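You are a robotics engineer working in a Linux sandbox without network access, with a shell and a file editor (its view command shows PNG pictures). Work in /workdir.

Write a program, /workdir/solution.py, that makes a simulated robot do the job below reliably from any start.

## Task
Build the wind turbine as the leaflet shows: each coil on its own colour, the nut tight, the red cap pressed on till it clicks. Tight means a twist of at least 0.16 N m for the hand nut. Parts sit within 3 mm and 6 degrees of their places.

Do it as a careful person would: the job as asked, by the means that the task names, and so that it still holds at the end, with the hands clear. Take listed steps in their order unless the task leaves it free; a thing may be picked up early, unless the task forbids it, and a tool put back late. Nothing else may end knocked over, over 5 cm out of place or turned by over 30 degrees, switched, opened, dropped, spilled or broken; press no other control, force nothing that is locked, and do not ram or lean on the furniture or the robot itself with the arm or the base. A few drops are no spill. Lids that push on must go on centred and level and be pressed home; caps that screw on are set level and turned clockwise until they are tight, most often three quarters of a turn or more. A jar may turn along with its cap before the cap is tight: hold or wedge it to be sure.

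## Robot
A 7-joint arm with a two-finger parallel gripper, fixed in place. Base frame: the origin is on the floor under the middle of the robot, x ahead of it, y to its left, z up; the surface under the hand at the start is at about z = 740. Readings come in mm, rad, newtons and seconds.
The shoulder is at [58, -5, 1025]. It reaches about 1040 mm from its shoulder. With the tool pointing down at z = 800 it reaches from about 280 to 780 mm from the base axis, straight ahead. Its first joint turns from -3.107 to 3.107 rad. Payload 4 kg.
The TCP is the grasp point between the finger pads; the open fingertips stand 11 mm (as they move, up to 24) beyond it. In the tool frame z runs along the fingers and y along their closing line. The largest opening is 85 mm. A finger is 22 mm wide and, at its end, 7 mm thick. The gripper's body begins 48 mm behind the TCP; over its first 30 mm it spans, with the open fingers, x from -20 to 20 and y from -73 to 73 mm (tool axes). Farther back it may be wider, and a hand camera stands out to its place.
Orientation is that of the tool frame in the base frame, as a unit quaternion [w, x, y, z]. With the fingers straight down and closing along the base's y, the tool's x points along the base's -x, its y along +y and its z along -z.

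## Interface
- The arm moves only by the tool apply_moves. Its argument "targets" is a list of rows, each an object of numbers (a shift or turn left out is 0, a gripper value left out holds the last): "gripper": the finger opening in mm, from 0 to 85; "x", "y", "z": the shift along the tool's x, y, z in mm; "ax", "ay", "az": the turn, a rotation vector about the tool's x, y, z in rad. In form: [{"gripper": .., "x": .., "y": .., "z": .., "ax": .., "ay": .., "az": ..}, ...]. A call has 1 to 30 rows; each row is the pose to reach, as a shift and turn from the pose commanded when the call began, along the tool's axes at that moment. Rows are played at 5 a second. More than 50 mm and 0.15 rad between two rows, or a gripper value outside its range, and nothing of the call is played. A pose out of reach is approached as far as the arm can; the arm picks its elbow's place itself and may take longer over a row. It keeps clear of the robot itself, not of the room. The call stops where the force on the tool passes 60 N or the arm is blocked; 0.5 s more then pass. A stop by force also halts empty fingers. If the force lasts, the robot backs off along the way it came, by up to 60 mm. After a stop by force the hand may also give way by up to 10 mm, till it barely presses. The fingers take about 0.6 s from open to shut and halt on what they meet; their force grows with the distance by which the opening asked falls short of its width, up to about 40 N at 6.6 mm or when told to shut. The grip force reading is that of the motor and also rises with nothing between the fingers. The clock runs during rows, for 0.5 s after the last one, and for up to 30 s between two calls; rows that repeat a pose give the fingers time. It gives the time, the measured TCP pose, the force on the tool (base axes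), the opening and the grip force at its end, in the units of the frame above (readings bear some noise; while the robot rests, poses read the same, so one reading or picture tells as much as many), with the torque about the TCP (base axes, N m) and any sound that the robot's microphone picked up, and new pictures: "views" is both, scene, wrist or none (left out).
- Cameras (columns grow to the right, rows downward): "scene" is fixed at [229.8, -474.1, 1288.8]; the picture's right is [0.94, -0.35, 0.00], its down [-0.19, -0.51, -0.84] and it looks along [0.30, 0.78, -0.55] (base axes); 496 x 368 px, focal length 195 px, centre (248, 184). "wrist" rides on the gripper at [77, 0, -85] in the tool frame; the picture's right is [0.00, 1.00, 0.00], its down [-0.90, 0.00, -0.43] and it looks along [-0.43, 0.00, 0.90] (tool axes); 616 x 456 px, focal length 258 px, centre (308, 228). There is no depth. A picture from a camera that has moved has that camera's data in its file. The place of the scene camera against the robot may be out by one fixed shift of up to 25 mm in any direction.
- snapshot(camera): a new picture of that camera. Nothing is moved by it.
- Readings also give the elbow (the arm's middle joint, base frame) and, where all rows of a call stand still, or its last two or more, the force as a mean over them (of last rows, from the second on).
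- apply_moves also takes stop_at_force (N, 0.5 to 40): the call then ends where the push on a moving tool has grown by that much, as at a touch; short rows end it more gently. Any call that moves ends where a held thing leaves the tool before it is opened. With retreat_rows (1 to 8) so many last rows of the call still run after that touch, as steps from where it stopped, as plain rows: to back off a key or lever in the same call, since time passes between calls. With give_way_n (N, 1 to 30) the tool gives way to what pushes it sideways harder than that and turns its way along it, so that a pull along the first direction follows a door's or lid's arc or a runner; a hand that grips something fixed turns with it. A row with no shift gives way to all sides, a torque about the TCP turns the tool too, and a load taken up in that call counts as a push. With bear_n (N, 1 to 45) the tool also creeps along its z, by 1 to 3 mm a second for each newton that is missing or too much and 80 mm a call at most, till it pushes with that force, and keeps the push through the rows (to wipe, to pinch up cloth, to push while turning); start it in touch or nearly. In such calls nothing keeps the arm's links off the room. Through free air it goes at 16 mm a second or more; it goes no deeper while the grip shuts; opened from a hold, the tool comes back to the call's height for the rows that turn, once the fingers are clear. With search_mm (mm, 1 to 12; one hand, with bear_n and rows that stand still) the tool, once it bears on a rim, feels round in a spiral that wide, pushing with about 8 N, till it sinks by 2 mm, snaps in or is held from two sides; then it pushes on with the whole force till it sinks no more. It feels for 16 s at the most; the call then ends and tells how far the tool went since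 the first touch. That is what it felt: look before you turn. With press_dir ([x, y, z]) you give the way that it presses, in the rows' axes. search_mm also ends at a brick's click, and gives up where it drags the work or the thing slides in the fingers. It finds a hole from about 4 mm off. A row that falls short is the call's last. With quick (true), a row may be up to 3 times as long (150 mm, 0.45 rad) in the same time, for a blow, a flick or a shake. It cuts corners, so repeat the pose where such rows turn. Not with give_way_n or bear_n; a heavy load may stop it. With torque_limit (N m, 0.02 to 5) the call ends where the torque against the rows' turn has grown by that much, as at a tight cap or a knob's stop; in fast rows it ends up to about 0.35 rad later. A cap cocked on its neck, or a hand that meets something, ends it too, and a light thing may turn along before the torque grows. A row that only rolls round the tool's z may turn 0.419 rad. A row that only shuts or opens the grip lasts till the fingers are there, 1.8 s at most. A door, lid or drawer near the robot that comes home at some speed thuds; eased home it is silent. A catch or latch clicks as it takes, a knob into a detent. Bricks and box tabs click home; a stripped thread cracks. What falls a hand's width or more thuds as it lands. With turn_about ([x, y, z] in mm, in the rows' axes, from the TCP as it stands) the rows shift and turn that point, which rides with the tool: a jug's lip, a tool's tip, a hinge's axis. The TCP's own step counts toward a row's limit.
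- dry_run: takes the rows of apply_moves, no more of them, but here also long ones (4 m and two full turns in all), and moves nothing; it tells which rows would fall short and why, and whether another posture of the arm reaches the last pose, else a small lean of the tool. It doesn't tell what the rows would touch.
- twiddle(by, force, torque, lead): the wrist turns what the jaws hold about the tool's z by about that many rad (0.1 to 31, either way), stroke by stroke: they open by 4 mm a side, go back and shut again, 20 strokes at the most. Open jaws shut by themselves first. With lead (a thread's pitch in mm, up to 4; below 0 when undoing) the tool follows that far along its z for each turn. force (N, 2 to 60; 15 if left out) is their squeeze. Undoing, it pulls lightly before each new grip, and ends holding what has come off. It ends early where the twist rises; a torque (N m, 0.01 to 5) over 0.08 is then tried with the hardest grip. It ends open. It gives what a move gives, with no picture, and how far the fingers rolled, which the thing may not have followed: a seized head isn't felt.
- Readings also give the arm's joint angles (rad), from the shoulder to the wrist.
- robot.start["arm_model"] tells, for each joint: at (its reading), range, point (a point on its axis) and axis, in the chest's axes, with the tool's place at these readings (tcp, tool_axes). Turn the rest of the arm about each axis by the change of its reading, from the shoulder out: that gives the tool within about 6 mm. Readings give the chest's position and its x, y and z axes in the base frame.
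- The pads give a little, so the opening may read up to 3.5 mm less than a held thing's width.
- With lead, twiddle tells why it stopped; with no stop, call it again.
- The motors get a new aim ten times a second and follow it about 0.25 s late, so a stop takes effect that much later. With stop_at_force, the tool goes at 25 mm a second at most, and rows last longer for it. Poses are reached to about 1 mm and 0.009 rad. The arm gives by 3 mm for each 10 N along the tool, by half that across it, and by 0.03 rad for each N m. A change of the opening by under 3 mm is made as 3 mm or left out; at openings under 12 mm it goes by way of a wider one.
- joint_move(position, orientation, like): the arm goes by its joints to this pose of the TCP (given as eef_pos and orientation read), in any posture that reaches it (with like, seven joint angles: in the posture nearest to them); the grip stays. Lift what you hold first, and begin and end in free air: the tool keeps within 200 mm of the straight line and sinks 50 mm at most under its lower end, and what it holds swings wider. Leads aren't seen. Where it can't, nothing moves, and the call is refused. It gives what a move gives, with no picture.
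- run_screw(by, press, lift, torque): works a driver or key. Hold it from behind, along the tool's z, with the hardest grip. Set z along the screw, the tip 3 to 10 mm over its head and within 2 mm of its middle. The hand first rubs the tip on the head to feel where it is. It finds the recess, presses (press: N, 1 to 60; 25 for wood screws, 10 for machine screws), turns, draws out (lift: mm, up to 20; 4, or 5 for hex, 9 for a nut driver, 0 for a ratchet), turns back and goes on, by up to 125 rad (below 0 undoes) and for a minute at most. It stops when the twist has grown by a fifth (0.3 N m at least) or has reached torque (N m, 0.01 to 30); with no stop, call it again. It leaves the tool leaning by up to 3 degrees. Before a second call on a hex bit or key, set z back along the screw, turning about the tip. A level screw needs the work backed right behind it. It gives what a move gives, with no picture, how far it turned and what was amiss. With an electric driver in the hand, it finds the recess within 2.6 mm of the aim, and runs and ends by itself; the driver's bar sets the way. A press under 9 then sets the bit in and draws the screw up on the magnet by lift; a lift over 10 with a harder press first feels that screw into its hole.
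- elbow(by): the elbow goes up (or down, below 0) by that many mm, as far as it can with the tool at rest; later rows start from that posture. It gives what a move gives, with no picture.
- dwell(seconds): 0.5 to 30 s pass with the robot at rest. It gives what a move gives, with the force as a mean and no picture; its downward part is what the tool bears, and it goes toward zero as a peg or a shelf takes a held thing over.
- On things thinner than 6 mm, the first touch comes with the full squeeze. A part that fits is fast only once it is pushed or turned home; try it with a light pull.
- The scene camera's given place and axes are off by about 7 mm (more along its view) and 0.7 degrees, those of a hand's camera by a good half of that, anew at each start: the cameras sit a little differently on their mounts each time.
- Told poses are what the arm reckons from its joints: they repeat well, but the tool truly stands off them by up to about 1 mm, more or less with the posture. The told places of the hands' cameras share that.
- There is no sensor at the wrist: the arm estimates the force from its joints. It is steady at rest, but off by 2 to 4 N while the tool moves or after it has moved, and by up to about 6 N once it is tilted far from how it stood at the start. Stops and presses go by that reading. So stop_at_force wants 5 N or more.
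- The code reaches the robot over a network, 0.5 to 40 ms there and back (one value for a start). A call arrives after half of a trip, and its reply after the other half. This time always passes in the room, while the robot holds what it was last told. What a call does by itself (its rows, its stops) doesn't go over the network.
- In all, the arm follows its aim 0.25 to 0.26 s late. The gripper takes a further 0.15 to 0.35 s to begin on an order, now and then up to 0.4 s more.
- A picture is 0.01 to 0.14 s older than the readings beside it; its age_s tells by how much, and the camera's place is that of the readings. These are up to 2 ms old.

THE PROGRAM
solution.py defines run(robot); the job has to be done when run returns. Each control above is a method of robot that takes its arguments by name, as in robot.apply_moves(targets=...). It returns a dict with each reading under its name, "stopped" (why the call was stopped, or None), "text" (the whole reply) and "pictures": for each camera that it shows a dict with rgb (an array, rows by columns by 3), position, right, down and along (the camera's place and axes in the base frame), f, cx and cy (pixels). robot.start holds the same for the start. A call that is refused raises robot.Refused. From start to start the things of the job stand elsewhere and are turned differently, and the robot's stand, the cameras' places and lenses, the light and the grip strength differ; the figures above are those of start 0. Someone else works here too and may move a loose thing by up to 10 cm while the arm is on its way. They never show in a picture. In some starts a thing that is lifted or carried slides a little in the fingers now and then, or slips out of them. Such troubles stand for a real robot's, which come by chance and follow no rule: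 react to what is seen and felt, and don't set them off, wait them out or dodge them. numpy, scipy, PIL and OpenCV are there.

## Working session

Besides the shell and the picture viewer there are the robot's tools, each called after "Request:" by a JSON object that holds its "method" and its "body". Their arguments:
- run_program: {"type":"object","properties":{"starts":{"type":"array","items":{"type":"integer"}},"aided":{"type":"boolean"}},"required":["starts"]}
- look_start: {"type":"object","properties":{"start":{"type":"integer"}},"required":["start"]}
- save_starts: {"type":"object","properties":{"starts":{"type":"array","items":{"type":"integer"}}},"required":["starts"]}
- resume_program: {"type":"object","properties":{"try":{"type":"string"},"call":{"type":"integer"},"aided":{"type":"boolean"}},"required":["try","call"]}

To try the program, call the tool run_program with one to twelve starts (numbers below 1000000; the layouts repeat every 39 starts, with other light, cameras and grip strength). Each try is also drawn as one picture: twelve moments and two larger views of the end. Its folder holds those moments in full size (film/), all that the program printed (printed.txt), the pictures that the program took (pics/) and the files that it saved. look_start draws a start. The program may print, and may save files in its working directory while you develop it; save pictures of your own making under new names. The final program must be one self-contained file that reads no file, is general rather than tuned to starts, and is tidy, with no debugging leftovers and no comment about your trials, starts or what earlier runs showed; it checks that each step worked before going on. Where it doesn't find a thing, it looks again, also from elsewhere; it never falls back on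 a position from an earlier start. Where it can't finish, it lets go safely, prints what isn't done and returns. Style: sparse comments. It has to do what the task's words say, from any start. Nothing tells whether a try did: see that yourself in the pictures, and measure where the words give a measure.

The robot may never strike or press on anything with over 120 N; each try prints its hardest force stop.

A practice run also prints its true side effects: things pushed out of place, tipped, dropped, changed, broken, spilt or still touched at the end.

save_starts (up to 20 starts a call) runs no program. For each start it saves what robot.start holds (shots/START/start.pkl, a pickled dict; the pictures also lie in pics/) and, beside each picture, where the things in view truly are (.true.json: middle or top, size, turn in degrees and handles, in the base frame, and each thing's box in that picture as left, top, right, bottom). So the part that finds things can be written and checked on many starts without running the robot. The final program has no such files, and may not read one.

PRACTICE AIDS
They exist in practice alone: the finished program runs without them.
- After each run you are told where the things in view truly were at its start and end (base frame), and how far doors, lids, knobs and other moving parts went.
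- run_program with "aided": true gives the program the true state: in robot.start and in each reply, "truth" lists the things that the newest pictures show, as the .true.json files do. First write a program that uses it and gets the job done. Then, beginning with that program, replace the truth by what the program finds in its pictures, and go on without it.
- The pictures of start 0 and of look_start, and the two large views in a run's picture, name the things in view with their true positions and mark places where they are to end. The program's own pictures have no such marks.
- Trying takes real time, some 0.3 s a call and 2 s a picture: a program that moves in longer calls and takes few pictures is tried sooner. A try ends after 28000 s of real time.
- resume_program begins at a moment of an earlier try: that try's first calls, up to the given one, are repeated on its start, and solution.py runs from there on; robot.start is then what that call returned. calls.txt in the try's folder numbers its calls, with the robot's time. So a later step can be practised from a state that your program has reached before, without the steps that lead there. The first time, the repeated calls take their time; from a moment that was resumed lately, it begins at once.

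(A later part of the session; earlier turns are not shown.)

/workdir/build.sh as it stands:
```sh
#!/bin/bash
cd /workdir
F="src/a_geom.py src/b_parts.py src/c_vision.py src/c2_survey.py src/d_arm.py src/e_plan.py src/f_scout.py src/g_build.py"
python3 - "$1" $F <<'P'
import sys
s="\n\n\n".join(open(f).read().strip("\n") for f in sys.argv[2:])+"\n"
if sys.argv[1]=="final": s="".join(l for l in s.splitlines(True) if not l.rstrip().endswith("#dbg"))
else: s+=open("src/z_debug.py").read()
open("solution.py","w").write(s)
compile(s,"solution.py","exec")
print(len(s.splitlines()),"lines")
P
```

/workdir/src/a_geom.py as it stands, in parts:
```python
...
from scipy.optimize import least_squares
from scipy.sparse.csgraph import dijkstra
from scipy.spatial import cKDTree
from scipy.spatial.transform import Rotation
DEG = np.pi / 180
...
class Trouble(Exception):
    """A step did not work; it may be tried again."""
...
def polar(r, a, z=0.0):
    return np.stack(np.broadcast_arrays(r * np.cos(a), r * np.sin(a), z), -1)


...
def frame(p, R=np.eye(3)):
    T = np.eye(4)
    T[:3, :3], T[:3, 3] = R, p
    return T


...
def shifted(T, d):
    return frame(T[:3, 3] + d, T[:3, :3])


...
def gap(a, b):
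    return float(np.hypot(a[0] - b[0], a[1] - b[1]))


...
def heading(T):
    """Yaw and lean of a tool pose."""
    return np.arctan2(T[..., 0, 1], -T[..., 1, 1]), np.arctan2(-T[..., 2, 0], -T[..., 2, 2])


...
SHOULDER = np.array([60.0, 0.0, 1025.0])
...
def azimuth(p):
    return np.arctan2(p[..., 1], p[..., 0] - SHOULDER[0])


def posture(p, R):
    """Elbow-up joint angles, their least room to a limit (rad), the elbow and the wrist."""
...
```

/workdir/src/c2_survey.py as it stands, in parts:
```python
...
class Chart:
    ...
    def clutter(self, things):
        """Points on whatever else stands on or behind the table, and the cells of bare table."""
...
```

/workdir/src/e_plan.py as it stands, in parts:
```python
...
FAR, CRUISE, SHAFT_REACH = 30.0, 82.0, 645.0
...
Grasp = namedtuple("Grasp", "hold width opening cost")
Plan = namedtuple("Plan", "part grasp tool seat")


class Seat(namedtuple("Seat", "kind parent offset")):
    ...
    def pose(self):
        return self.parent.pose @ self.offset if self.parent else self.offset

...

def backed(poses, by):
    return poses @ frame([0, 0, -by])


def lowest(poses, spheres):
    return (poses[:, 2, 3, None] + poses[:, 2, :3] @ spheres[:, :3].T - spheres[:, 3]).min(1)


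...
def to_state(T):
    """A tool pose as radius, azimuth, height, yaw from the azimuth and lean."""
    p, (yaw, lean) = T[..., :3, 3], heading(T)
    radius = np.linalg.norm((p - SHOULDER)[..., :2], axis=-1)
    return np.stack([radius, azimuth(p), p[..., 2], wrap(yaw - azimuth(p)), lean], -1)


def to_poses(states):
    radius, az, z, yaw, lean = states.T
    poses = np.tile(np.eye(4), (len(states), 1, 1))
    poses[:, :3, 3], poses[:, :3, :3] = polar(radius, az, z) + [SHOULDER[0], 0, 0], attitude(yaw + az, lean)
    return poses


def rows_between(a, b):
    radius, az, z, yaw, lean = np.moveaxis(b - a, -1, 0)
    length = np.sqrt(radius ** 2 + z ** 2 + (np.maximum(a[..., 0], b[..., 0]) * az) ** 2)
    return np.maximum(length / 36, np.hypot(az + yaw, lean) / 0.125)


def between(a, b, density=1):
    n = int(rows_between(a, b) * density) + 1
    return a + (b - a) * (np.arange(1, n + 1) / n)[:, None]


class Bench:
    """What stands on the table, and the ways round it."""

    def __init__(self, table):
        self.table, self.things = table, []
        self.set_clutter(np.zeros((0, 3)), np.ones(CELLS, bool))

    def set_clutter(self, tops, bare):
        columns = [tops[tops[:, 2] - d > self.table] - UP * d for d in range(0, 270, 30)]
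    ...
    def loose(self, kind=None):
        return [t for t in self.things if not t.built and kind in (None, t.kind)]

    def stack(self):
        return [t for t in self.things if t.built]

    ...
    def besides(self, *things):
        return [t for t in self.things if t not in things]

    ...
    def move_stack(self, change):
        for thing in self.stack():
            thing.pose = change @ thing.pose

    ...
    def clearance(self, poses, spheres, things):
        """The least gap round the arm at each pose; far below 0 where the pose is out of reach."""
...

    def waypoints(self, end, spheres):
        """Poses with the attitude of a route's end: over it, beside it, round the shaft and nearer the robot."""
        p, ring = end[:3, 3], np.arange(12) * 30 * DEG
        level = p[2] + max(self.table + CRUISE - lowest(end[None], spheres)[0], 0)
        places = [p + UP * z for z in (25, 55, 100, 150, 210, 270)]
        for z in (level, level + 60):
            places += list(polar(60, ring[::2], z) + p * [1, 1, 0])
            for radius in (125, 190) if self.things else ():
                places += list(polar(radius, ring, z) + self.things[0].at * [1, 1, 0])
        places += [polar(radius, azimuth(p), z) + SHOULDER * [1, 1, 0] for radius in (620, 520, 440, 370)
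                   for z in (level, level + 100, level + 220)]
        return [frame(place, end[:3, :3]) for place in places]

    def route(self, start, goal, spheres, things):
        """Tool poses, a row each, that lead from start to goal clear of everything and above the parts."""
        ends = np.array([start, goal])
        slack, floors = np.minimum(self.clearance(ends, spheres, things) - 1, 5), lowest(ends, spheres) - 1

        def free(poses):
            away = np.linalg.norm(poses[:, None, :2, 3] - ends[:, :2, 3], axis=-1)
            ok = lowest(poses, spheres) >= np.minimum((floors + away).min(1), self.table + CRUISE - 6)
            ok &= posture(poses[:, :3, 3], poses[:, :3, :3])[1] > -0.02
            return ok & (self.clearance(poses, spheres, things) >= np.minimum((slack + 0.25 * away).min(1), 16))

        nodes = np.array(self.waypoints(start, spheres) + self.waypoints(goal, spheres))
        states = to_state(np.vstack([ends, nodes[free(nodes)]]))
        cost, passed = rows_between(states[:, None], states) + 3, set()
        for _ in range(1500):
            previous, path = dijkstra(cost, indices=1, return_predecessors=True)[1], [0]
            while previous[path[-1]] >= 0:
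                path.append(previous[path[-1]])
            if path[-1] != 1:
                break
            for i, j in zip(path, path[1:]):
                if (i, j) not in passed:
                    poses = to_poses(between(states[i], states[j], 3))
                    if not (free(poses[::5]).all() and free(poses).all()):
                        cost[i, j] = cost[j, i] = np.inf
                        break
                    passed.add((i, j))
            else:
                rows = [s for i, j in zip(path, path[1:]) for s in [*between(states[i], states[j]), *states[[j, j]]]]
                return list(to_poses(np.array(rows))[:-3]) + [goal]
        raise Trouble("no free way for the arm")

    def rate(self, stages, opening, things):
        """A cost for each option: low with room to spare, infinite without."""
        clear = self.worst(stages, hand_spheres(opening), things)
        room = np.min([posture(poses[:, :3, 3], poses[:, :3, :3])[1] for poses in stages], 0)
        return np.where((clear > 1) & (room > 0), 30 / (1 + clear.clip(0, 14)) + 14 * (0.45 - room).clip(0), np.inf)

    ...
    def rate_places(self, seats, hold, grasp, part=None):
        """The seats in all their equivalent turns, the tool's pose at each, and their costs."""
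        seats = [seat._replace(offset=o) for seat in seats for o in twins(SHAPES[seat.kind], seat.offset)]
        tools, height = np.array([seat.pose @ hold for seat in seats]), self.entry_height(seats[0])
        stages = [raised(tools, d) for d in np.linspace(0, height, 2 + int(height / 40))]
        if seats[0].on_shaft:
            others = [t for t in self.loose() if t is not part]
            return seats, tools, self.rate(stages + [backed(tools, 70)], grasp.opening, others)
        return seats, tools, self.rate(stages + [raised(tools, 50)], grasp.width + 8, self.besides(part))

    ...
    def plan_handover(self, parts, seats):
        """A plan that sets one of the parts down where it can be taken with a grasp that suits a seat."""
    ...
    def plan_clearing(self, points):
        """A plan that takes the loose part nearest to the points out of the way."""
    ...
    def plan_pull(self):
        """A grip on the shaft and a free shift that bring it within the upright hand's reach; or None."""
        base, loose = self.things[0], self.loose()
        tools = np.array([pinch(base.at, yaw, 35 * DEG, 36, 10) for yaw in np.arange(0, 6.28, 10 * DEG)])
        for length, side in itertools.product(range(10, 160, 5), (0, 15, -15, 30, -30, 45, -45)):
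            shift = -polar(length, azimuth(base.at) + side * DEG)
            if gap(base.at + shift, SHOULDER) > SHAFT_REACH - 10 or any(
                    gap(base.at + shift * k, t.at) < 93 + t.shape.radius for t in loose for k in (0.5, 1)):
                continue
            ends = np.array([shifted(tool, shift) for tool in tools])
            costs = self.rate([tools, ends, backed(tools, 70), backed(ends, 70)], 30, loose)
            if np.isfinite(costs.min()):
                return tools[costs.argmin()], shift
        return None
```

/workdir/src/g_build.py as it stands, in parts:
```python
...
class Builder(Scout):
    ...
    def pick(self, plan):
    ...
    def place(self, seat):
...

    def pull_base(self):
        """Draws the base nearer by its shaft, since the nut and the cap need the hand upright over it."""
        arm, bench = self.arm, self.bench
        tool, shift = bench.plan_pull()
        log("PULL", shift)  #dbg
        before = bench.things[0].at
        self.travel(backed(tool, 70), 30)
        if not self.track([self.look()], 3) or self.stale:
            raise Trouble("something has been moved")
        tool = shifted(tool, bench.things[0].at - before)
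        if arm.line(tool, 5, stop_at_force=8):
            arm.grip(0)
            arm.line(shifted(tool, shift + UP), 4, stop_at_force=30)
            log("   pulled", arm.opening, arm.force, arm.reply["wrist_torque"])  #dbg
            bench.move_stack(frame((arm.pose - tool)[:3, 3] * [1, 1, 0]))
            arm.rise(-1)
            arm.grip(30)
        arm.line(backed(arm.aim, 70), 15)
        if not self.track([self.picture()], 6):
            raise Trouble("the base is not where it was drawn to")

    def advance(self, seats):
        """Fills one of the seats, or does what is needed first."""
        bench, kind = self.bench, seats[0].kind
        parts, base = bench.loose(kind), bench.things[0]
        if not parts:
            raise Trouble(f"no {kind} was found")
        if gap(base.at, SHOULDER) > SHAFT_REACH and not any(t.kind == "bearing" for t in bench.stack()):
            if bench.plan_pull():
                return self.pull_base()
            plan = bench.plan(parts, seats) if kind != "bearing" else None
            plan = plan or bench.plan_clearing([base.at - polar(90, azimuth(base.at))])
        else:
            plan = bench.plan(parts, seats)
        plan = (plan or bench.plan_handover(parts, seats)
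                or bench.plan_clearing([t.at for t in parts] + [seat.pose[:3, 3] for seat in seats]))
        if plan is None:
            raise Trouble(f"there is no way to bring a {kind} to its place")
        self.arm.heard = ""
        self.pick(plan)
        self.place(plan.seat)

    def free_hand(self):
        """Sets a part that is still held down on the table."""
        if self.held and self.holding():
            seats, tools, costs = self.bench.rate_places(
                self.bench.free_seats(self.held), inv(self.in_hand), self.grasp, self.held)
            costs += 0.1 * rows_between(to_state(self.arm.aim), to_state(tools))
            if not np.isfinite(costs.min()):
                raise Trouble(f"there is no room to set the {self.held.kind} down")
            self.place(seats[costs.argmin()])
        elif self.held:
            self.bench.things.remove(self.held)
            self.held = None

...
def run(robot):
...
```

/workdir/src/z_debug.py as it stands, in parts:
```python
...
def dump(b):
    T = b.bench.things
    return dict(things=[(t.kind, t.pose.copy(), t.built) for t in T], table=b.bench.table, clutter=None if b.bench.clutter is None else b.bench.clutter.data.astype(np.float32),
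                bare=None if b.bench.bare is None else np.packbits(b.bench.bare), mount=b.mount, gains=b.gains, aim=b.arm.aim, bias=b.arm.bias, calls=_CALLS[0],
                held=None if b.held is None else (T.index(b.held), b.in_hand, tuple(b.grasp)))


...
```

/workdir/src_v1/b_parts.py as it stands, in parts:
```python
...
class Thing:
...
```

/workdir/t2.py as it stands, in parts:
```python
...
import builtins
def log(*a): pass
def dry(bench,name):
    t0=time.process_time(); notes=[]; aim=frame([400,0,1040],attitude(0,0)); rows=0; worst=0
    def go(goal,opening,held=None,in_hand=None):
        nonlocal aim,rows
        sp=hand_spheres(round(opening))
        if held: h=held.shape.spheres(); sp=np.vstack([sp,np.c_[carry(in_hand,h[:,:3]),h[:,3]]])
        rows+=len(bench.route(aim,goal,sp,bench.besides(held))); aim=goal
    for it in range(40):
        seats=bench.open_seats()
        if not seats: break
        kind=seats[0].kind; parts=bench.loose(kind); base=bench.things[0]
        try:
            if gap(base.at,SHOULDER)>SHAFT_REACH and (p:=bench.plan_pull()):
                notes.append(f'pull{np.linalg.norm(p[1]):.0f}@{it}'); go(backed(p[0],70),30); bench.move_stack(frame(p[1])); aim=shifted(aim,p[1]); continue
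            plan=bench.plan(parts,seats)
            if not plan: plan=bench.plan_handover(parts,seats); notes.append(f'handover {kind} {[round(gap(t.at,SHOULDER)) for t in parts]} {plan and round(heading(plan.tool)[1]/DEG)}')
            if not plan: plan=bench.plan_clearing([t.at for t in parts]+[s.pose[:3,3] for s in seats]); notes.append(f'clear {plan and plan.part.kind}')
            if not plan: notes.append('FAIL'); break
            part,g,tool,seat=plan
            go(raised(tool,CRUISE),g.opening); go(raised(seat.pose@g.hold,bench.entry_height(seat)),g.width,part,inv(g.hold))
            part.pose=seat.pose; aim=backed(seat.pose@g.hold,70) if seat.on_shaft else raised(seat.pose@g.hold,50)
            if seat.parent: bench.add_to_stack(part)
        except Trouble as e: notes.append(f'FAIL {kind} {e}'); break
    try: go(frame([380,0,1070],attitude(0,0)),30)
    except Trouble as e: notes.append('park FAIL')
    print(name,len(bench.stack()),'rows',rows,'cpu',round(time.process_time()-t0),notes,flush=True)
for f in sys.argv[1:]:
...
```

```bash
cd /workdir
sed -i 's/^def log(\*a): pass$/import lib; lib.log=lambda *a: None/' t2.py
python3 - <<'E'
s=open('/workdir/t2.py').read()
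s=s.replace("        rows+=len(bench.route(aim,goal,sp,bench.besides(held))); aim=goal","        last[:]=[bench,aim,goal,sp,bench.besides(held)]\n        rows+=len(bench.route(aim,goal,sp,bench.besides(held))); aim=goal")
s=s.replace("def dry(","last=[]\ndef dry(").replace("notes.append(f'FAIL {kind} {e}'); break","notes.append(f'FAIL {kind} {e}'); pickle.dump((last[0].table,last[0].clutter.data,last[1:4],[(t.kind,t.pose,t.built) for t in last[4]]),open(f'v/fail_{name}.pkl','wb')); break")
open('/workdir/t2.py','w').write(s)
E
export OMP_NUM_THREADS=1 OPENBLAS_NUM_THREADS=1; (python3 t2.py runs/016_start{5,9}/first.pkl > v/o1.txt 2>&1 &  python3 t2.py runs/008_start{4,6}/first.pkl > v/o2.txt 2>&1; wait); cat v/o1.txt v/o2.txt
cat > t0.py <<'E'
from lib import *
for f in sorted(glob.glob('v/fail_*.pkl')):
    tb,cl,(a,g,sp),T=pickle.load(open(f,'rb')); B=Bench(tb); B.clutter=cKDTree(cl)
    for k,p,bu in T: t=Thing(k,p); t.built=bu; B.things.append(t)
    E=np.array([a,g]); print(f, (to_state(E)/[1,DEG,1,DEG,DEG]).round(0).tolist(), B.clearance(E,sp,B.things), posture(E[:,:3,3],E[:,:3,:3])[1], posture(E[:,:3,3],E[:,:3,:3])[0])
    for e in E:
        W=np.array(B.waypoints(e,sp)); c=B.clearance(W,sp,B.things); print('   ',(c>16).sum(),len(c),c[:6].round(0))
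E
python3 t0.py
```

```text
016_start5 8 rows 273 cpu 64 ['FAIL magnet disc no free way for the arm']
016_start9 8 rows 251 cpu 53 ['FAIL magnet disc no free way for the arm']
008_start4 8 rows 272 cpu 67 ['FAIL magnet disc no free way for the arm']
008_start6 2 rows 113 cpu 11 ['pull25@0', 'FAIL yellow coil no free way for the arm']
v/fail_008_start4.pkl [[722.0, 21.0, 861.0, 140.0, 35.0], [629.0, 4.0, 1036.0, -100.0, 35.0]] [30.    8.63] [0.43 0.42] [[ 0.57  0.91  0.    1.23  0.73  0.73  1.76]
 [-0.21  0.83 -0.    0.81 -0.61  1.58 -1.44]]
    60 78 [30. 30. 30. 30. 30. 30.]
    43 78 [ 30.  30.  30. -99. -99. -99.]
v/fail_008_start6.pkl [[428.0, 0.0, 847.0, 80.0, -0.0], [690.0, 2.0, 807.0, 26.0, -0.0]] [30.    3.64] [0.45 0.36] [[0.   0.53 0.   1.86 0.   0.75 1.39]
 [0.03 1.16 0.   0.66 0.   1.32 0.45]]
    59 78 [30. 30. 30. 30. 30. 30.]
    41 78 [  4.   4.  12. -99. -99. -99.]
v/fail_016_start5.pkl [[606.0, 12.0, 853.0, -117.0, 35.0], [750.0, 33.0, 861.0, 138.0, 35.0]] [29.96 30.  ] [0.62 0.53] [[-0.08  0.83 -0.    1.45 -0.79  0.92 -1.23]
 [ 0.78  0.98  0.    1.06  0.68  0.83  1.81]]
    62 78 [30. 30. 30. 30. 30. 30.]
    67 78 [30. 30. 30. 30. 30. 30.]
v/fail_016_start9.pkl [[558.0, -4.0, 853.0, -116.0, 35.0], [641.0, 22.0, 861.0, 116.0, 35.0]] [29.96 30.  ] [0.58 0.69] [[-0.4   0.75 -0.    1.62 -0.83  0.88 -1.12]
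 [ 0.66  0.88  0.    1.29  0.74  0.99  1.33]]
    67 78 [30. 30. 30. 30. 30. 30.]
    73 78 [30. 30. 30. 30. 30. 30.]
```

```bash
cd /workdir; python3 - <<'E'
s=open('src/e_plan.py').read()
a=s.index('    def waypoints('); b=s.index('    def rate(self')
s=s[:a]+'''    def route(self, start, goal, spheres, things):
        """Tool poses, a row each, that lead from start to goal clear of everything and above the parts."""
        ends = np.array([start, goal])
        slack, floors = np.minimum(self.clearance(ends, spheres, things) - 1, 5), lowest(ends, spheres) - 1

        def free(poses):
            away = np.linalg.norm(poses[:, None, :2, 3] - ends[:, :2, 3], axis=-1)
            ok = lowest(poses, spheres) >= np.minimum((floors + away).min(1), self.table + CRUISE - 6)
            ok &= posture(poses[:, :3, 3], poses[:, :3, :3])[1] > -0.02
            return ok & (self.clearance(poses, spheres, things) >= np.minimum((slack + 0.25 * away).min(1), 16))

        def advance(a, b):
            states = between(a, b, 3)
            for k in range(0, len(states), 12):
                ok = free(to_poses(states[k:k + 12]))
                if not ok.all():
                    return states[k + ok.argmin() - 1] if k + ok.argmin() else a
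            return b

        path = shorten(connect(*to_state(ends), advance, self.table), advance)
        rows = [s for a, b in zip(path, path[1:]) for s in [*between(a, b), b, b]]
        return list(to_poses(np.array(rows))[:-3]) + [goal]

'''+s[b:]
s=s.replace('''class Bench:''','''def connect(start, goal, advance, table):
    """Grows a tree of free moves from either state till they meet; advance tells how far a move gets."""
    rng, trees = np.random.default_rng(0), ([[start]], [[goal]])
    low, high = np.minimum(start, goal), np.maximum(start, goal)
    low, high = [340, low[1] - 0.3, table + 110, low[3] - 0.4, -0.4], [700, high[1] + 0.3, table + 380, high[3] + 0.4, 0.6]

    def grow(tree, target):
        branch = tree[rows_between(np.array([b[-1] for b in tree]), target).argmin()]
        tip = advance(branch[-1], target)
        if tip is not branch[-1]:
            tree.append(branch := branch + [tip])
        return branch

    for k in range(2500):
        tree, other = trees[k % 2], trees[1 - k % 2]
        if k < 6:
            target = tree[0][0] + [0, 0, 60 * (k // 2), 0, 0]
        elif rng.random() < 0.5:
            target = rng.uniform(low, high)
        else:
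            target = tree[rng.integers(len(tree))][-1] + rng.normal(0, [50, 0.1, 40, 0.2, 0.12])
        branch = grow(tree, target)
        meeting = grow(other, branch[-1])
        if meeting[-1] is branch[-1]:
            return (branch + meeting[-2::-1])[::-1 if k % 2 else 1]
    raise Trouble("there is no free way for the arm")


def shorten(path, advance):
    """Cuts a path's corners where the way is free; each corner costs a pause."""
    def cost(p):
        return sum(rows_between(a, b) + 3 for a, b in zip(p, p[1:]))

    rng = np.random.default_rng(0)
    for _ in range(150):
        if len(path) < 3:
            break
        i, j = np.sort(rng.choice(len(path) - 1, 2, replace=False))
        s, t = rng.uniform(-1, 1, 2).clip(0)
        a, b = path[i] + s * (path[i + 1] - path[i]), path[j + 1] + t * (path[j] - path[j + 1])
        trial = path[:i + 1] + [a] * int(s > 0) + [b] * int(t > 0) + path[j + 1:]
        if cost(trial) < cost(path) - 0.5 and advance(a, b) is b:
            path = trial
    return path


class Bench:''')
s=s.replace('''Plan = namedtuple("Plan", "part grasp tool seat")
''','''Plan = namedtuple("Plan", "part grasp tool seat")
Pull = namedtuple("Pull", "tool shift")
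''').replace('return tools[costs.argmin()], shift\n        return None\n','''return Pull(tools[costs.argmin()], shift)
        return None

    def next_plan(self, seats):
        """A plan that fills one of the seats, or does what is needed first."""
        kind, base = seats[0].kind, self.things[0]
        parts = self.loose(kind)
        if not parts:
            raise Trouble(f"no {kind} was found")
        if gap(base.at, SHOULDER) > SHAFT_REACH and len(self.stack()) <= 7:
            plan = self.plan_pull() or (self.plan(parts, seats) if kind != "bearing" else None) \\
                or self.plan_clearing([base.at - polar(90, azimuth(base.at))])
        else:
            plan = self.plan(parts, seats)
        plan = plan or self.plan_handover(parts, seats) \\
            or self.plan_clearing([t.at for t in parts] + [seat.pose[:3, 3] for seat in seats])
        if plan is None:
            raise Trouble(f"there is no way to bring a {kind} to its place")
        return plan
''')
open('src/e_plan.py','w').write(s)
s=open('src/a_geom.py').read().replace('from scipy.sparse.csgraph import dijkstra\n','')
open('src/a_geom.py','w').write(s)
s=open('src/g_build.py').read()
a=s.index('    def advance('); b=s.index('    def free_hand(')
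s=s[:a]+'''    def advance(self, seats):
        plan, self.arm.heard = self.bench.next_plan(seats), ""
        if isinstance(plan, Pull):
            self.pull_base(*plan)
        else:
            self.pick(plan)
            self.place(plan.seat)

'''+s[b:]
s=s.replace('def pull_base(self):','def pull_base(self, tool, shift):').replace('        tool, shift = bench.plan_pull()\n','')
open('src/g_build.py','w').write(s)
s=open('t2.py').read()
a=s.index("            if gap(base.at,SHOULDER)>SHAFT_REACH"); b=s.index("            part,g,tool,seat=plan")
s=s[:a]+'''            plan=bench.next_plan(seats)
            if isinstance(plan,Pull):
                p=plan; notes.append(f'pull{np.linalg.norm(p[1]):.0f}@{it}'); go(backed(p[0],70),30); bench.move_stack(frame(p[1])); aim=shifted(aim,p[1]); continue
            if not plan.seat.parent: notes.append(f'{kind}: move {plan.part.kind} {round(gap(plan.part.at,SHOULDER))} lean {round(heading(plan.tool)[1]/DEG)}')
'''+s[b:]
s=s.replace("        rows+=len(bench.route(aim,goal,sp,bench.besides(held))); aim=goal","        t=time.process_time(); rows+=len(bench.route(aim,goal,sp,bench.besides(held))); aim=goal; RT.append(time.process_time()-t)")
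s=s.replace("last=[]","last=[]; RT=[]").replace("notes,flush","'route',round(sum(RT)),round(max(RT),1),notes,RT.clear() or '',flush")
open('t2.py','w').write(s)
E
./build.sh; rm v/fail*; export OMP_NUM_THREADS=1 OPENBLAS_NUM_THREADS=1; (python3 t2.py runs/016*/first.pkl > v/o1.txt 2>&1 &  python3 t2.py runs/008*/first.pkl > v/o2.txt 2>&1; wait); cat v/o1.txt v/o2.txt
```

```text
1734 lines
016_start0 21 rows 721 cpu 83 route 65 5.1 ['cap: move cap 720 lean -18'] 
016_start10 21 rows 744 cpu 72 route 56 5.4 [] 
016_start11 21 rows 757 cpu 77 route 63 6.4 [] 
016_start5 21 rows 904 cpu 88 route 71 8.9 ['scoop: move scoop 826 lean 35'] 
016_start7 21 rows 815 cpu 78 route 62 4.5 ['scoop: move scoop 769 lean -18'] 
016_start9 21 rows 791 cpu 87 route 69 5.7 ['nut: move nut 891 lean -35', 'cap: move cap 785 lean -18'] 
008_start1 21 rows 828 cpu 78 route 60 5.1 ['nut: move nut 724 lean -18'] 
008_start13 21 rows 769 cpu 78 route 64 4.7 [] 
008_start2 21 rows 772 cpu 86 route 64 5.2 ['scoop: move scoop 717 lean -18', 'nut: move nut 851 lean -35', 'cap: move cap 785 lean -18'] 
008_start4 21 rows 755 cpu 73 route 56 5.6 ['scoop: move scoop 749 lean -18', 'scoop: move scoop 876 lean 35'] 
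008_start6 20 rows 818 cpu 70 route 56 4.7 ['pull25@0', 'scoop: move scoop 733 lean 0', 'nut: move nut 818 lean -35', 'FAIL cap there is no way to bring a cap to its place'] 
008_start8 21 rows 916 cpu 71 route 59 3.6 ['bearing: move bush 585 lean 0', 'pull55@7'] 
```

```bash
cd /workdir; python3 - <<'E'
s=open('src/e_plan.py').read()
s=s.replace('''def backed(poses, by):
    return poses @ frame([0, 0, -by])
''','''def backed(poses):
    """Tool poses drawn back along the fingers till these are clear of the shaft."""
    return poses @ frame([0, 0, -70 if np.max(abs(heading(poses)[1])) > 0.3 else -42])
''')
s=s.replace('backed(tools, 70)','backed(tools)').replace('backed(ends, 70)','backed(ends)')
s=s.replace('''    rng = np.random.default_rng(0)
    for _ in range(150):
''','''    rng, tried = np.random.default_rng(0), set()
    for _ in range(90):
''').replace('''        if cost(trial) < cost(path) - 0.5 and advance(a, b) is b:
            path = trial
''','''        if cost(trial) < cost(path) - 1 and (*a, *b) not in tried:
            tried.add((*a, *b))
            path = trial if advance(a, b) is b else path
''')
open('src/e_plan.py','w').write(s)
import re
for f in ('src/g_build.py','t2.py'):
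    s=open(f).read(); s=re.sub(r'backed\(([\w.@\[\]]+), ?70\)',r'backed(\1)',s); open(f,'w').write(s)
E
grep -n 'backed(' src/*.py t2.py | cut -c1-140; ./build.sh; export OMP_NUM_THREADS=1 OPENBLAS_NUM_THREADS=1; (python3 t2.py runs/008_start6/first.pkl runs/016_start10/first.pkl > v/o1.txt 2>&1 &  python3 t2.py runs/008_start{8,4}/first.pkl > v/o2.txt 2>&1; wait); cat v/o1.txt v/o2.txt
```

```text
src/e_plan.py:62:def backed(poses):
src/e_plan.py:283:            return seats, tools, self.rate(stages + [backed(tools)], grasp.opening, others)
src/e_plan.py:356:            costs = self.rate([tools, ends, backed(tools), backed(ends)], 30, loose)
src/g_build.py:123:        arm.line(backed(arm.aim) if seat.on_shaft else raised(arm.aim, 50), 15)
src/g_build.py:171:        self.travel(backed(tool), 30)
src/g_build.py:182:        arm.line(backed(arm.aim), 15)
t2.py:21:                p=plan; notes.append(f'pull{np.linalg.norm(p[1]):.0f}@{it}'); go(backed(p[0]),30); bench.move_stack(frame(p[1])); a
t2.py:25:            part.pose=seat.pose; aim=backed(seat.pose@g.hold) if seat.on_shaft else raised(seat.pose@g.hold,50)
1736 lines
008_start6 21 rows 891 cpu 47 route 34 3.3 ['pull25@0', 'scoop: move scoop 733 lean 0', 'nut: move nut 818 lean -35'] 
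016_start10 21 rows 747 cpu 42 route 27 2.7 [] 
008_start8 21 rows 927 cpu 42 route 30 2.1 ['bearing: move bush 585 lean 0', 'pull55@7'] 
008_start4 21 rows 765 cpu 47 route 31 2.6 ['scoop: move scoop 749 lean -18', 'scoop: move scoop 876 lean 35'] 
```

Request:
{"method": "run_program", "body": {"starts": [5,6,8,9,12,14], "aided": true}}

```text
start 5: the program ran to its end; ended at 1352 s after 641 calls; force stops 0; side effects: none; picture: runs/017_start5/film.png
truly, at the start (base frame, mm): turbine base middle [672.0, 172.0, 864.0], turned -85.0 degrees; red coil middle [509.0, 471.0, 748.0], turned -141.0 degrees; yellow coil middle [513.0, 203.0, 748.0], turned -139.0 degrees; blue coil middle [437.0, 187.0, 748.0], turned 85.0 degrees; red coil middle [520.0, 321.0, 748.0], turned 124.0 degrees; yellow coil middle [423.0, 103.0, 748.0], turned -122.0 degrees; blue coil middle [532.0, 392.0, 748.0], turned 173.0 degrees; ball bearing middle [429.0, 293.0, 746.0], turned -8.0 degrees; magnet disc middle [693.0, 412.0, 753.0], turned 177.0 degrees; wind scoop middle [449.0, 19.0, 775.0], turned -82.0 degrees; wind scoop middle [429.0, -105.0, 775.0], turned 159.0 degrees; wind scoop middle [591.0, -131.0, 775.0], turned -124.0 degrees; wind scoop middle [522.0, -32.0, 775.0], turned -121.0 degrees; wind scoop middle [600.0, -253.0, 775.0], turned -48.0 degrees; wind scoop middle [853.0, -214.0, 775.0], turned 141.0 degrees; pegged disc middle [729.0, -48.0, 751.0], turned 176.0 degrees
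truly, at the end (base frame, mm): turbine base middle [672.0, 172.0, 864.0], turned -85.0 degrees; magnet disc middle [665.0, 171.0, 793.0], turned 155.0 degrees; wind scoop middle [650.0, 220.0, 888.0], turned 95.0 degrees; wind scoop middle [617.0, 182.0, 823.0], turned 155.0 degrees; pegged disc middle [665.0, 171.0, 859.0], turned 155.0 degrees; cover disc middle [665.0, 172.0, 924.0], turned -85.0 degrees; ball bearing middle [665.0, 171.0, 942.0], turned -118.0 degrees; hand nut middle [649.0, 10.0, 747.0], turned 69.0 degrees; rain cap middle [528.0, -260.0, 750.0], turned -24.0 degrees
Not done: stopped, since the arm fell short on its way; not built in: 1 x nut, 1 x cap

start 6: the program ran to its end; ended at 879 s after 451 calls; force stops 0; side effects: none; picture: runs/017_start6/film.png
truly, at the start (base frame, mm): turbine base middle [727.0, 31.0, 864.0], turned -92.0 degrees; red coil middle [472.0, 357.0, 748.0], turned 106.0 degrees; yellow coil middle [572.0, 27.0, 748.0], turned 26.0 degrees; blue coil middle [502.0, 68.0, 748.0], turned -10.0 degrees; red coil middle [534.0, 310.0, 748.0], turned -167.0 degrees; yellow coil middle [489.0, 5.0, 748.0], turned -88.0 degrees; blue coil middle [504.0, 150.0, 748.0], turned 17.0 degrees; ball bearing middle [811.0, 404.0, 746.0], turned -139.0 degrees; magnet disc middle [705.0, 260.0, 753.0], turned -73.0 degrees; wind scoop middle [445.0, -114.0, 775.0], turned 147.0 degrees; wind scoop middle [474.0, -238.0, 775.0], turned -31.0 degrees; wind scoop middle [679.0, -369.0, 775.0], turned 71.0 degrees; wind scoop middle [536.0, -72.0, 775.0], turned -138.0 degrees; wind scoop middle [562.0, -206.0, 775.0], turned -108.0 degrees; wind scoop middle [574.0, -431.0, 775.0], turned 73.0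 degrees; pegged disc middle [697.0, -171.0, 751.0], turned 180.0 degrees
truly, at the end (base frame, mm): turbine base middle [699.0, 31.0, 864.0], turned -94.0 degrees; ball bearing middle [692.0, 31.0, 942.0], turned -143.0 degrees; magnet disc middle [692.0, 31.0, 793.0], turned -94.0 degrees; wind scoop middle [740.0, 14.0, 888.0], turned -34.0 degrees; wind scoop middle [654.0, -1.0, 888.0], turned -153.0 degrees; wind scoop middle [701.0, -19.0, 823.0], turned -94.0 degrees; wind scoop middle [646.0, 49.0, 823.0], turned 146.0 degrees; pegged disc middle [692.0, 32.0, 859.0], turned 147.0 degrees; cover disc middle [692.0, 31.0, 924.0], turned 147.0 degrees; brass collar middle [599.0, -98.0, 746.0], turned 107.0 degrees; hand nut middle [798.0, -349.0, 747.0], turned -44.0 degrees; rain cap middle [481.0, -309.0, 750.0], turned 59.0 degrees
Not done: stopped, since the arm fell short on its way; not built in: 1 x bush, 1 x nut, 1 x cap

start 8: the program ran to its end; ended at 1166 s after 550 calls; force stops 0; side effects: none; picture: runs/017_start8/film.png
truly, at the start (base frame, mm): turbine base middle [725.0, 182.0, 864.0], turned -180.0 degrees; red coil middle [459.0, 315.0, 748.0], turned 133.0 degrees; yellow coil middle [469.0, 453.0, 748.0], turned 62.0 degrees; blue coil middle [542.0, 95.0, 748.0], turned -89.0 degrees; red coil middle [572.0, 288.0, 748.0], turned -99.0 degrees; yellow coil middle [480.0, 101.0, 748.0], turned 106.0 degrees; blue coil middle [598.0, 489.0, 748.0], turned 31.0 degrees; ball bearing middle [550.0, 402.0, 746.0], turned 0.0 degrees; magnet disc middle [748.0, 421.0, 753.0], turned -91.0 degrees; wind scoop middle [518.0, 186.0, 775.0], turned -130.0 degrees; wind scoop middle [568.0, -264.0,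 775.0], turned 100.0 degrees; wind scoop middle [506.0, -147.0, 775.0], turned -91.0 degrees; wind scoop middle [565.0, 9.0, 775.0], turned -86.0 degrees; wind scoop middle [567.0, -90.0, 775.0], turned -100.0 degrees; wind scoop middle [501.0, 10.0, 775.0], turned -88.0 degrees; pegged disc middle [725.0, -54.0, 751.0], turned -49.0 degrees
truly, at the end (base frame, mm): turbine base middle [670.0, 167.0, 864.0], turned -176.0 degrees; magnet disc middle [669.0, 174.0, 793.0], turned -176.0 degrees; wind scoop middle [622.0, 159.0, 823.0], turned -175.0 degrees; wind scoop middle [658.0, 125.0, 888.0], turned -116.0 degrees; pegged disc middle [670.0, 174.0, 859.0], turned -56.0 degrees; cover disc middle [670.0, 174.0, 924.0], turned -56.0 degrees; rain cap middle [670.0, 174.0, 988.0], turned 110.0 degrees
The turbine is built.

start 9: the program ran to its end; ended at 328 s after 151 calls; force stops 0; side effects: none; picture: runs/017_start9/film.png
truly, at the start (base frame, mm): turbine base middle [647.0, 0.0, 864.0], turned -90.0 degrees; red coil middle [429.0, 165.0, 748.0], turned 80.0 degrees; yellow coil middle [497.0, -81.0, 748.0], turned 176.0 degrees; blue coil middle [430.0, -11.0, 748.0], turned -81.0 degrees; red coil middle [467.0, 95.0, 748.0], turned -22.0 degrees; yellow coil middle [454.0, -304.0, 748.0], turned 9.0 degrees; blue coil middle [497.0, 172.0, 748.0], turned -57.0 degrees; ball bearing middle [471.0, 297.0, 746.0], turned -100.0 degrees; magnet disc middle [659.0, 235.0, 753.0], turned -72.0 degrees; wind scoop middle [413.0, -114.0, 775.0], turned -81.0 degrees; wind scoop middle [623.0, -439.0, 775.0], turned -147.0 degrees; wind scoop middle [456.0, -401.0, 775.0], turned -98.0 degrees; wind scoop middle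 [424.0, -212.0, 775.0], turned 58.0 degrees; wind scoop middle [494.0, -232.0, 775.0], turned -94.0 degrees; wind scoop middle [550.0, -398.0, 775.0], turned 88.0 degrees; pegged disc middle [660.0, -225.0, 751.0], turned -30.0 degrees
truly, at the end (base frame, mm): turbine base middle [647.0, 0.0, 864.0], turned -90.0 degrees; red coil middle [429.0, 165.0, 748.0], turned 80.0 degrees; yellow coil middle [696.0, 0.0, 766.0], turned 136.0 degrees; blue coil middle [612.0, -48.0, 766.0], turned -122.0 degrees; red coil middle [467.0, 95.0, 748.0], turned -22.0 degrees; yellow coil middle [584.0, 0.0, 766.0], turned 69.0 degrees; blue coil middle [560.0, 150.0, 758.0], turned 124.0 degrees; ball bearing middle [471.0, 297.0, 746.0], turned -100.0 degrees; magnet disc middle [659.0, 235.0, 753.0], turned -72.0 degrees; wind scoop middle [413.0, -114.0, 775.0], turned -81.0 degrees; wind scoop middle [623.0, -439.0, 775.0], turned -147.0 degrees; wind scoop middle [456.0, -401.0, 775.0], turned -98.0 degrees; wind scoop middle [424.0, -212.0, 775.0], turned 58.0 degrees; wind scoop middle [494.0, -232.0, 775.0], turned -94.0 degrees; wind scoop middle [550.0, -398.0, 775.0], turned 88.0 degrees; pegged disc middle [660.0, -225.0, 751.0], turned -30.0 degrees
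Not done: stopped, since the arm fell short on its way; not built in: 2 x bearing, 1 x bush, 1 x nut, 1 x cap, 6 x scoop, 1 x magnet disc, 1 x pegged disc, 1 x cover disc, 1 x blue coil, 2 x red coil

start 12: the program ran to its end; ended at 900 s after 422 calls; force stops 0; side effects: none; picture: runs/017_start12/film.png
truly, at the start (base frame, mm): turbine base middle [597.0, 100.0, 864.0], turned -90.0 degrees; red coil middle [449.0, 251.0, 748.0], turned -42.0 degrees; yellow coil middle [437.0, 176.0, 748.0], turned -57.0 degrees; blue coil middle [402.0, -30.0, 748.0], turned -177.0 degrees; red coil middle [384.0, 310.0, 748.0], turned 110.0 degrees; yellow coil middle [386.0, 102.0, 748.0], turned -153.0 degrees; blue coil middle [362.0, 444.0, 748.0], turned -1.0 degrees; ball bearing middle [442.0, 379.0, 746.0], turned 120.0 degrees; magnet disc middle [633.0, 310.0, 753.0], turned -75.0 degrees; wind scoop middle [409.0, -367.0, 775.0], turned 146.0 degrees; wind scoop middle [367.0, -134.0, 775.0], turned -3.0 degrees; wind scoop middle [578.0, -284.0, 775.0], turned -139.0 degrees; wind scoop middle [464.0, -48.0, 775.0], turned -81.0 degrees; wind scoop middle [459.0, -200.0, 775.0], turned -89.0 degrees; wind scoop middle [378.0, -214.0, 775.0], turned 5.0 degrees; pegged disc middle [641.0, -114.0, 751.0], turned -45.0 degrees
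truly, at the end (base frame, mm): turbine base middle [597.0, 100.0, 864.0], turned -90.0 degrees; ball bearing middle [590.0, 100.0, 942.0], turned 72.0 degrees; magnet disc middle [590.0, 100.0, 793.0], turned -90.0 degrees; wind scoop middle [542.0, 114.0, 823.0], turned 151.0 degrees; wind scoop middle [553.0, 66.0, 888.0], turned -150.0 degrees; wind scoop middle [601.0, 51.0, 823.0], turned -90.0 degrees; wind scoop middle [638.0, 85.0, 888.0], turned -30.0 degrees; pegged disc middle [590.0, 100.0, 859.0], turned 150.0 degrees; cover disc middle [590.0, 100.0, 924.0], turned 30.0 degrees; brass collar middle [590.0, 100.0, 954.0], turned 107.0 degrees; hand nut middle [590.0, 100.0, 968.0], turned 109.0 degrees; rain cap middle [590.0, 100.0, 988.0], turned 48.0 degrees
The turbine is built.

start 14: the program ran to its end; ended at 838 s after 416 calls; force stops 0; side effects: none; picture: runs/017_start14/film.png
truly, at the start (base frame, mm): turbine base middle [647.0, 100.0, 864.0], turned -90.0 degrees; red coil middle [486.0, 393.0, 748.0], turned 105.0 degrees; yellow coil middle [453.0, 181.0, 748.0], turned -139.0 degrees; blue coil middle [464.0, 107.0, 748.0], turned -96.0 degrees; red coil middle [447.0, 249.0, 748.0], turned -122.0 degrees; yellow coil middle [445.0, 54.0, 748.0], turned -90.0 degrees; blue coil middle [513.0, 329.0, 748.0], turned -87.0 degrees; ball bearing middle [427.0, 341.0, 746.0], turned -161.0 degrees; magnet disc middle [652.0, 326.0, 753.0], turned -80.0 degrees; wind scoop middle [421.0, -55.0, 775.0], turned -15.0 degrees; wind scoop middle [614.0, -305.0, 775.0], turned -61.0 degrees; wind scoop middle [423.0, -269.0, 775.0], turned 139.0 degrees; wind scoop middle [509.0, -14.0, 775.0], turned -81.0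 degrees; wind scoop middle [445.0, -135.0, 775.0], turned -100.0 degrees; wind scoop middle [523.0, -253.0, 775.0], turned -12.0 degrees; pegged disc middle [663.0, -105.0, 751.0], turned -8.0 degrees
truly, at the end (base frame, mm): turbine base middle [647.0, 100.0, 864.0], turned -90.0 degrees; ball bearing middle [640.0, 101.0, 942.0], turned 129.0 degrees; magnet disc middle [640.0, 101.0, 793.0], turned -90.0 degrees; wind scoop middle [651.0, 52.0, 823.0], turned -90.0 degrees; wind scoop middle [603.0, 67.0, 888.0], turned -150.0 degrees; wind scoop middle [592.0, 116.0, 823.0], turned 150.0 degrees; pegged disc middle [640.0, 101.0, 859.0], turned 30.0 degrees; cover disc middle [639.0, 100.0, 924.0], turned 29.0 degrees; hand nut middle [721.0, -338.0, 747.0], turned 129.0 degrees; rain cap middle [455.0, -456.0, 750.0], turned -122.0 degrees
Not done: stopped, since the arm fell short on its way; not built in: 1 x bush, 1 x nut, 1 x cap
```

```bash
cd /workdir; cat lg.sh build.sh; ls runs | tail -20; wc -l src/*
```

```text
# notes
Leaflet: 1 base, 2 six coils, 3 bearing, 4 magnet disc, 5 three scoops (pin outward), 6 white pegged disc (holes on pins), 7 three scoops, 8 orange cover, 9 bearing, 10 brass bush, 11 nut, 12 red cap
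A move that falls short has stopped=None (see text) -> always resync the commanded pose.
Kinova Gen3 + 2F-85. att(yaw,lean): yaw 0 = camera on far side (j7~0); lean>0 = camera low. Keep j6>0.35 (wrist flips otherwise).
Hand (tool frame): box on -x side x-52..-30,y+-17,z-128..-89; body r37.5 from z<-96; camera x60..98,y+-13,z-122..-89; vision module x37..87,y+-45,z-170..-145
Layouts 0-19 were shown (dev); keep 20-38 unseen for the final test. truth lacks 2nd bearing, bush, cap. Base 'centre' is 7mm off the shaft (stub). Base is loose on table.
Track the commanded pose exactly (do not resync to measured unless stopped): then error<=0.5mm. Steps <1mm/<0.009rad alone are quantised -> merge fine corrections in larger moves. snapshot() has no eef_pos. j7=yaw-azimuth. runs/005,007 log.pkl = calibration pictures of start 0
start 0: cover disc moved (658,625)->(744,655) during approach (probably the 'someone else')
Wrist cam: pinhole, f right, centre = told-0.5px; mount error ~5mm/0.6deg per start (fit 6 dof on base patches, meas.py). Base top z=758, patches r23 at radius 56.
Told camera position = eef_pos + const bias(0.5mm, base frame) + 0.15 noise -> take tool pose from the camera data.
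DIMS (above table): base r85 top18, collar r12 top28, coil pegs r4 top32, shaft r5 to 221, M8 to 247, black stub 14 long on a yellow patch's side. coil r18 h16 hole5.3; bearing r15 h12 rings 12.2/8.3/5.4; magnet disc r85 t8 hub r13 h26 bore5.35, pegs r3 h10 at radius 22 & 76 (yaw+120k), magnets r7.5 at 56 (15deg off); white t5 hub h23, holes r3.75 at 76 (yaw+120k), pegs at +60; cover same w/o pegs; scoop posts r6.5 chord54 h60 pin to 70, x=inner->pin, apex at +y; bush r11 h12; nut r15.6 h14 hole4.2; cap r11 h22 dome.
Stack: bearing 28, magnet 40, scoops 48, white 108, scoops 113, cover 173, bearing 196, bush 208, nut ~220. Leaflet rotor yaw: lower pegs at stub direction-90+120k (keep it so).
Plan: leaned (35deg, camera low) grasps guide parts down the shaft; move base closer if >~630 from shoulder; src/*.py concatenated by build.sh into solution.py
#!/bin/bash
R=${1:-$(ls -d /workdir/runs/* | tail -1)}; echo $R; grep -vE ' pic |^chest|  ->| elbow |CHECKPOINT over' $R/log.txt | cut -c1-170
#!/bin/bash
cd /workdir
F="src/a_geom.py src/b_parts.py src/c_vision.py src/c2_survey.py src/d_arm.py src/e_plan.py src/f_scout.py src/g_build.py"
python3 - "$1" $F <<'P'
import sys
s="\n\n\n".join(open(f).read().strip("\n") for f in sys.argv[2:])+"\n"
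if sys.argv[1]=="final": s="".join(l for l in s.splitlines(True) if not l.rstrip().endswith("#dbg"))
else: s+=open("src/z_debug.py").read()
open("solution.py","w").write(s)
compile(s,"solution.py","exec")
print(len(s.splitlines()),"lines")
P
008_start8
009_start3
010_start3
011_start3
012_start3
013_start3
014_start3
015_start3
016_start0
016_start10
016_start11
016_start5
016_start7
016_start9
017_start12
017_start14
017_start5
017_start6
017_start8
017_start9
  157 src/a_geom.py
  192 src/b_parts.py
  181 src/c2_survey.py
  186 src/c_vision.py
  100 src/d_arm.py
  376 src/e_plan.py
  183 src/f_scout.py
  253 src/g_build.py
  102 src/z_debug.py
 1730 total
```

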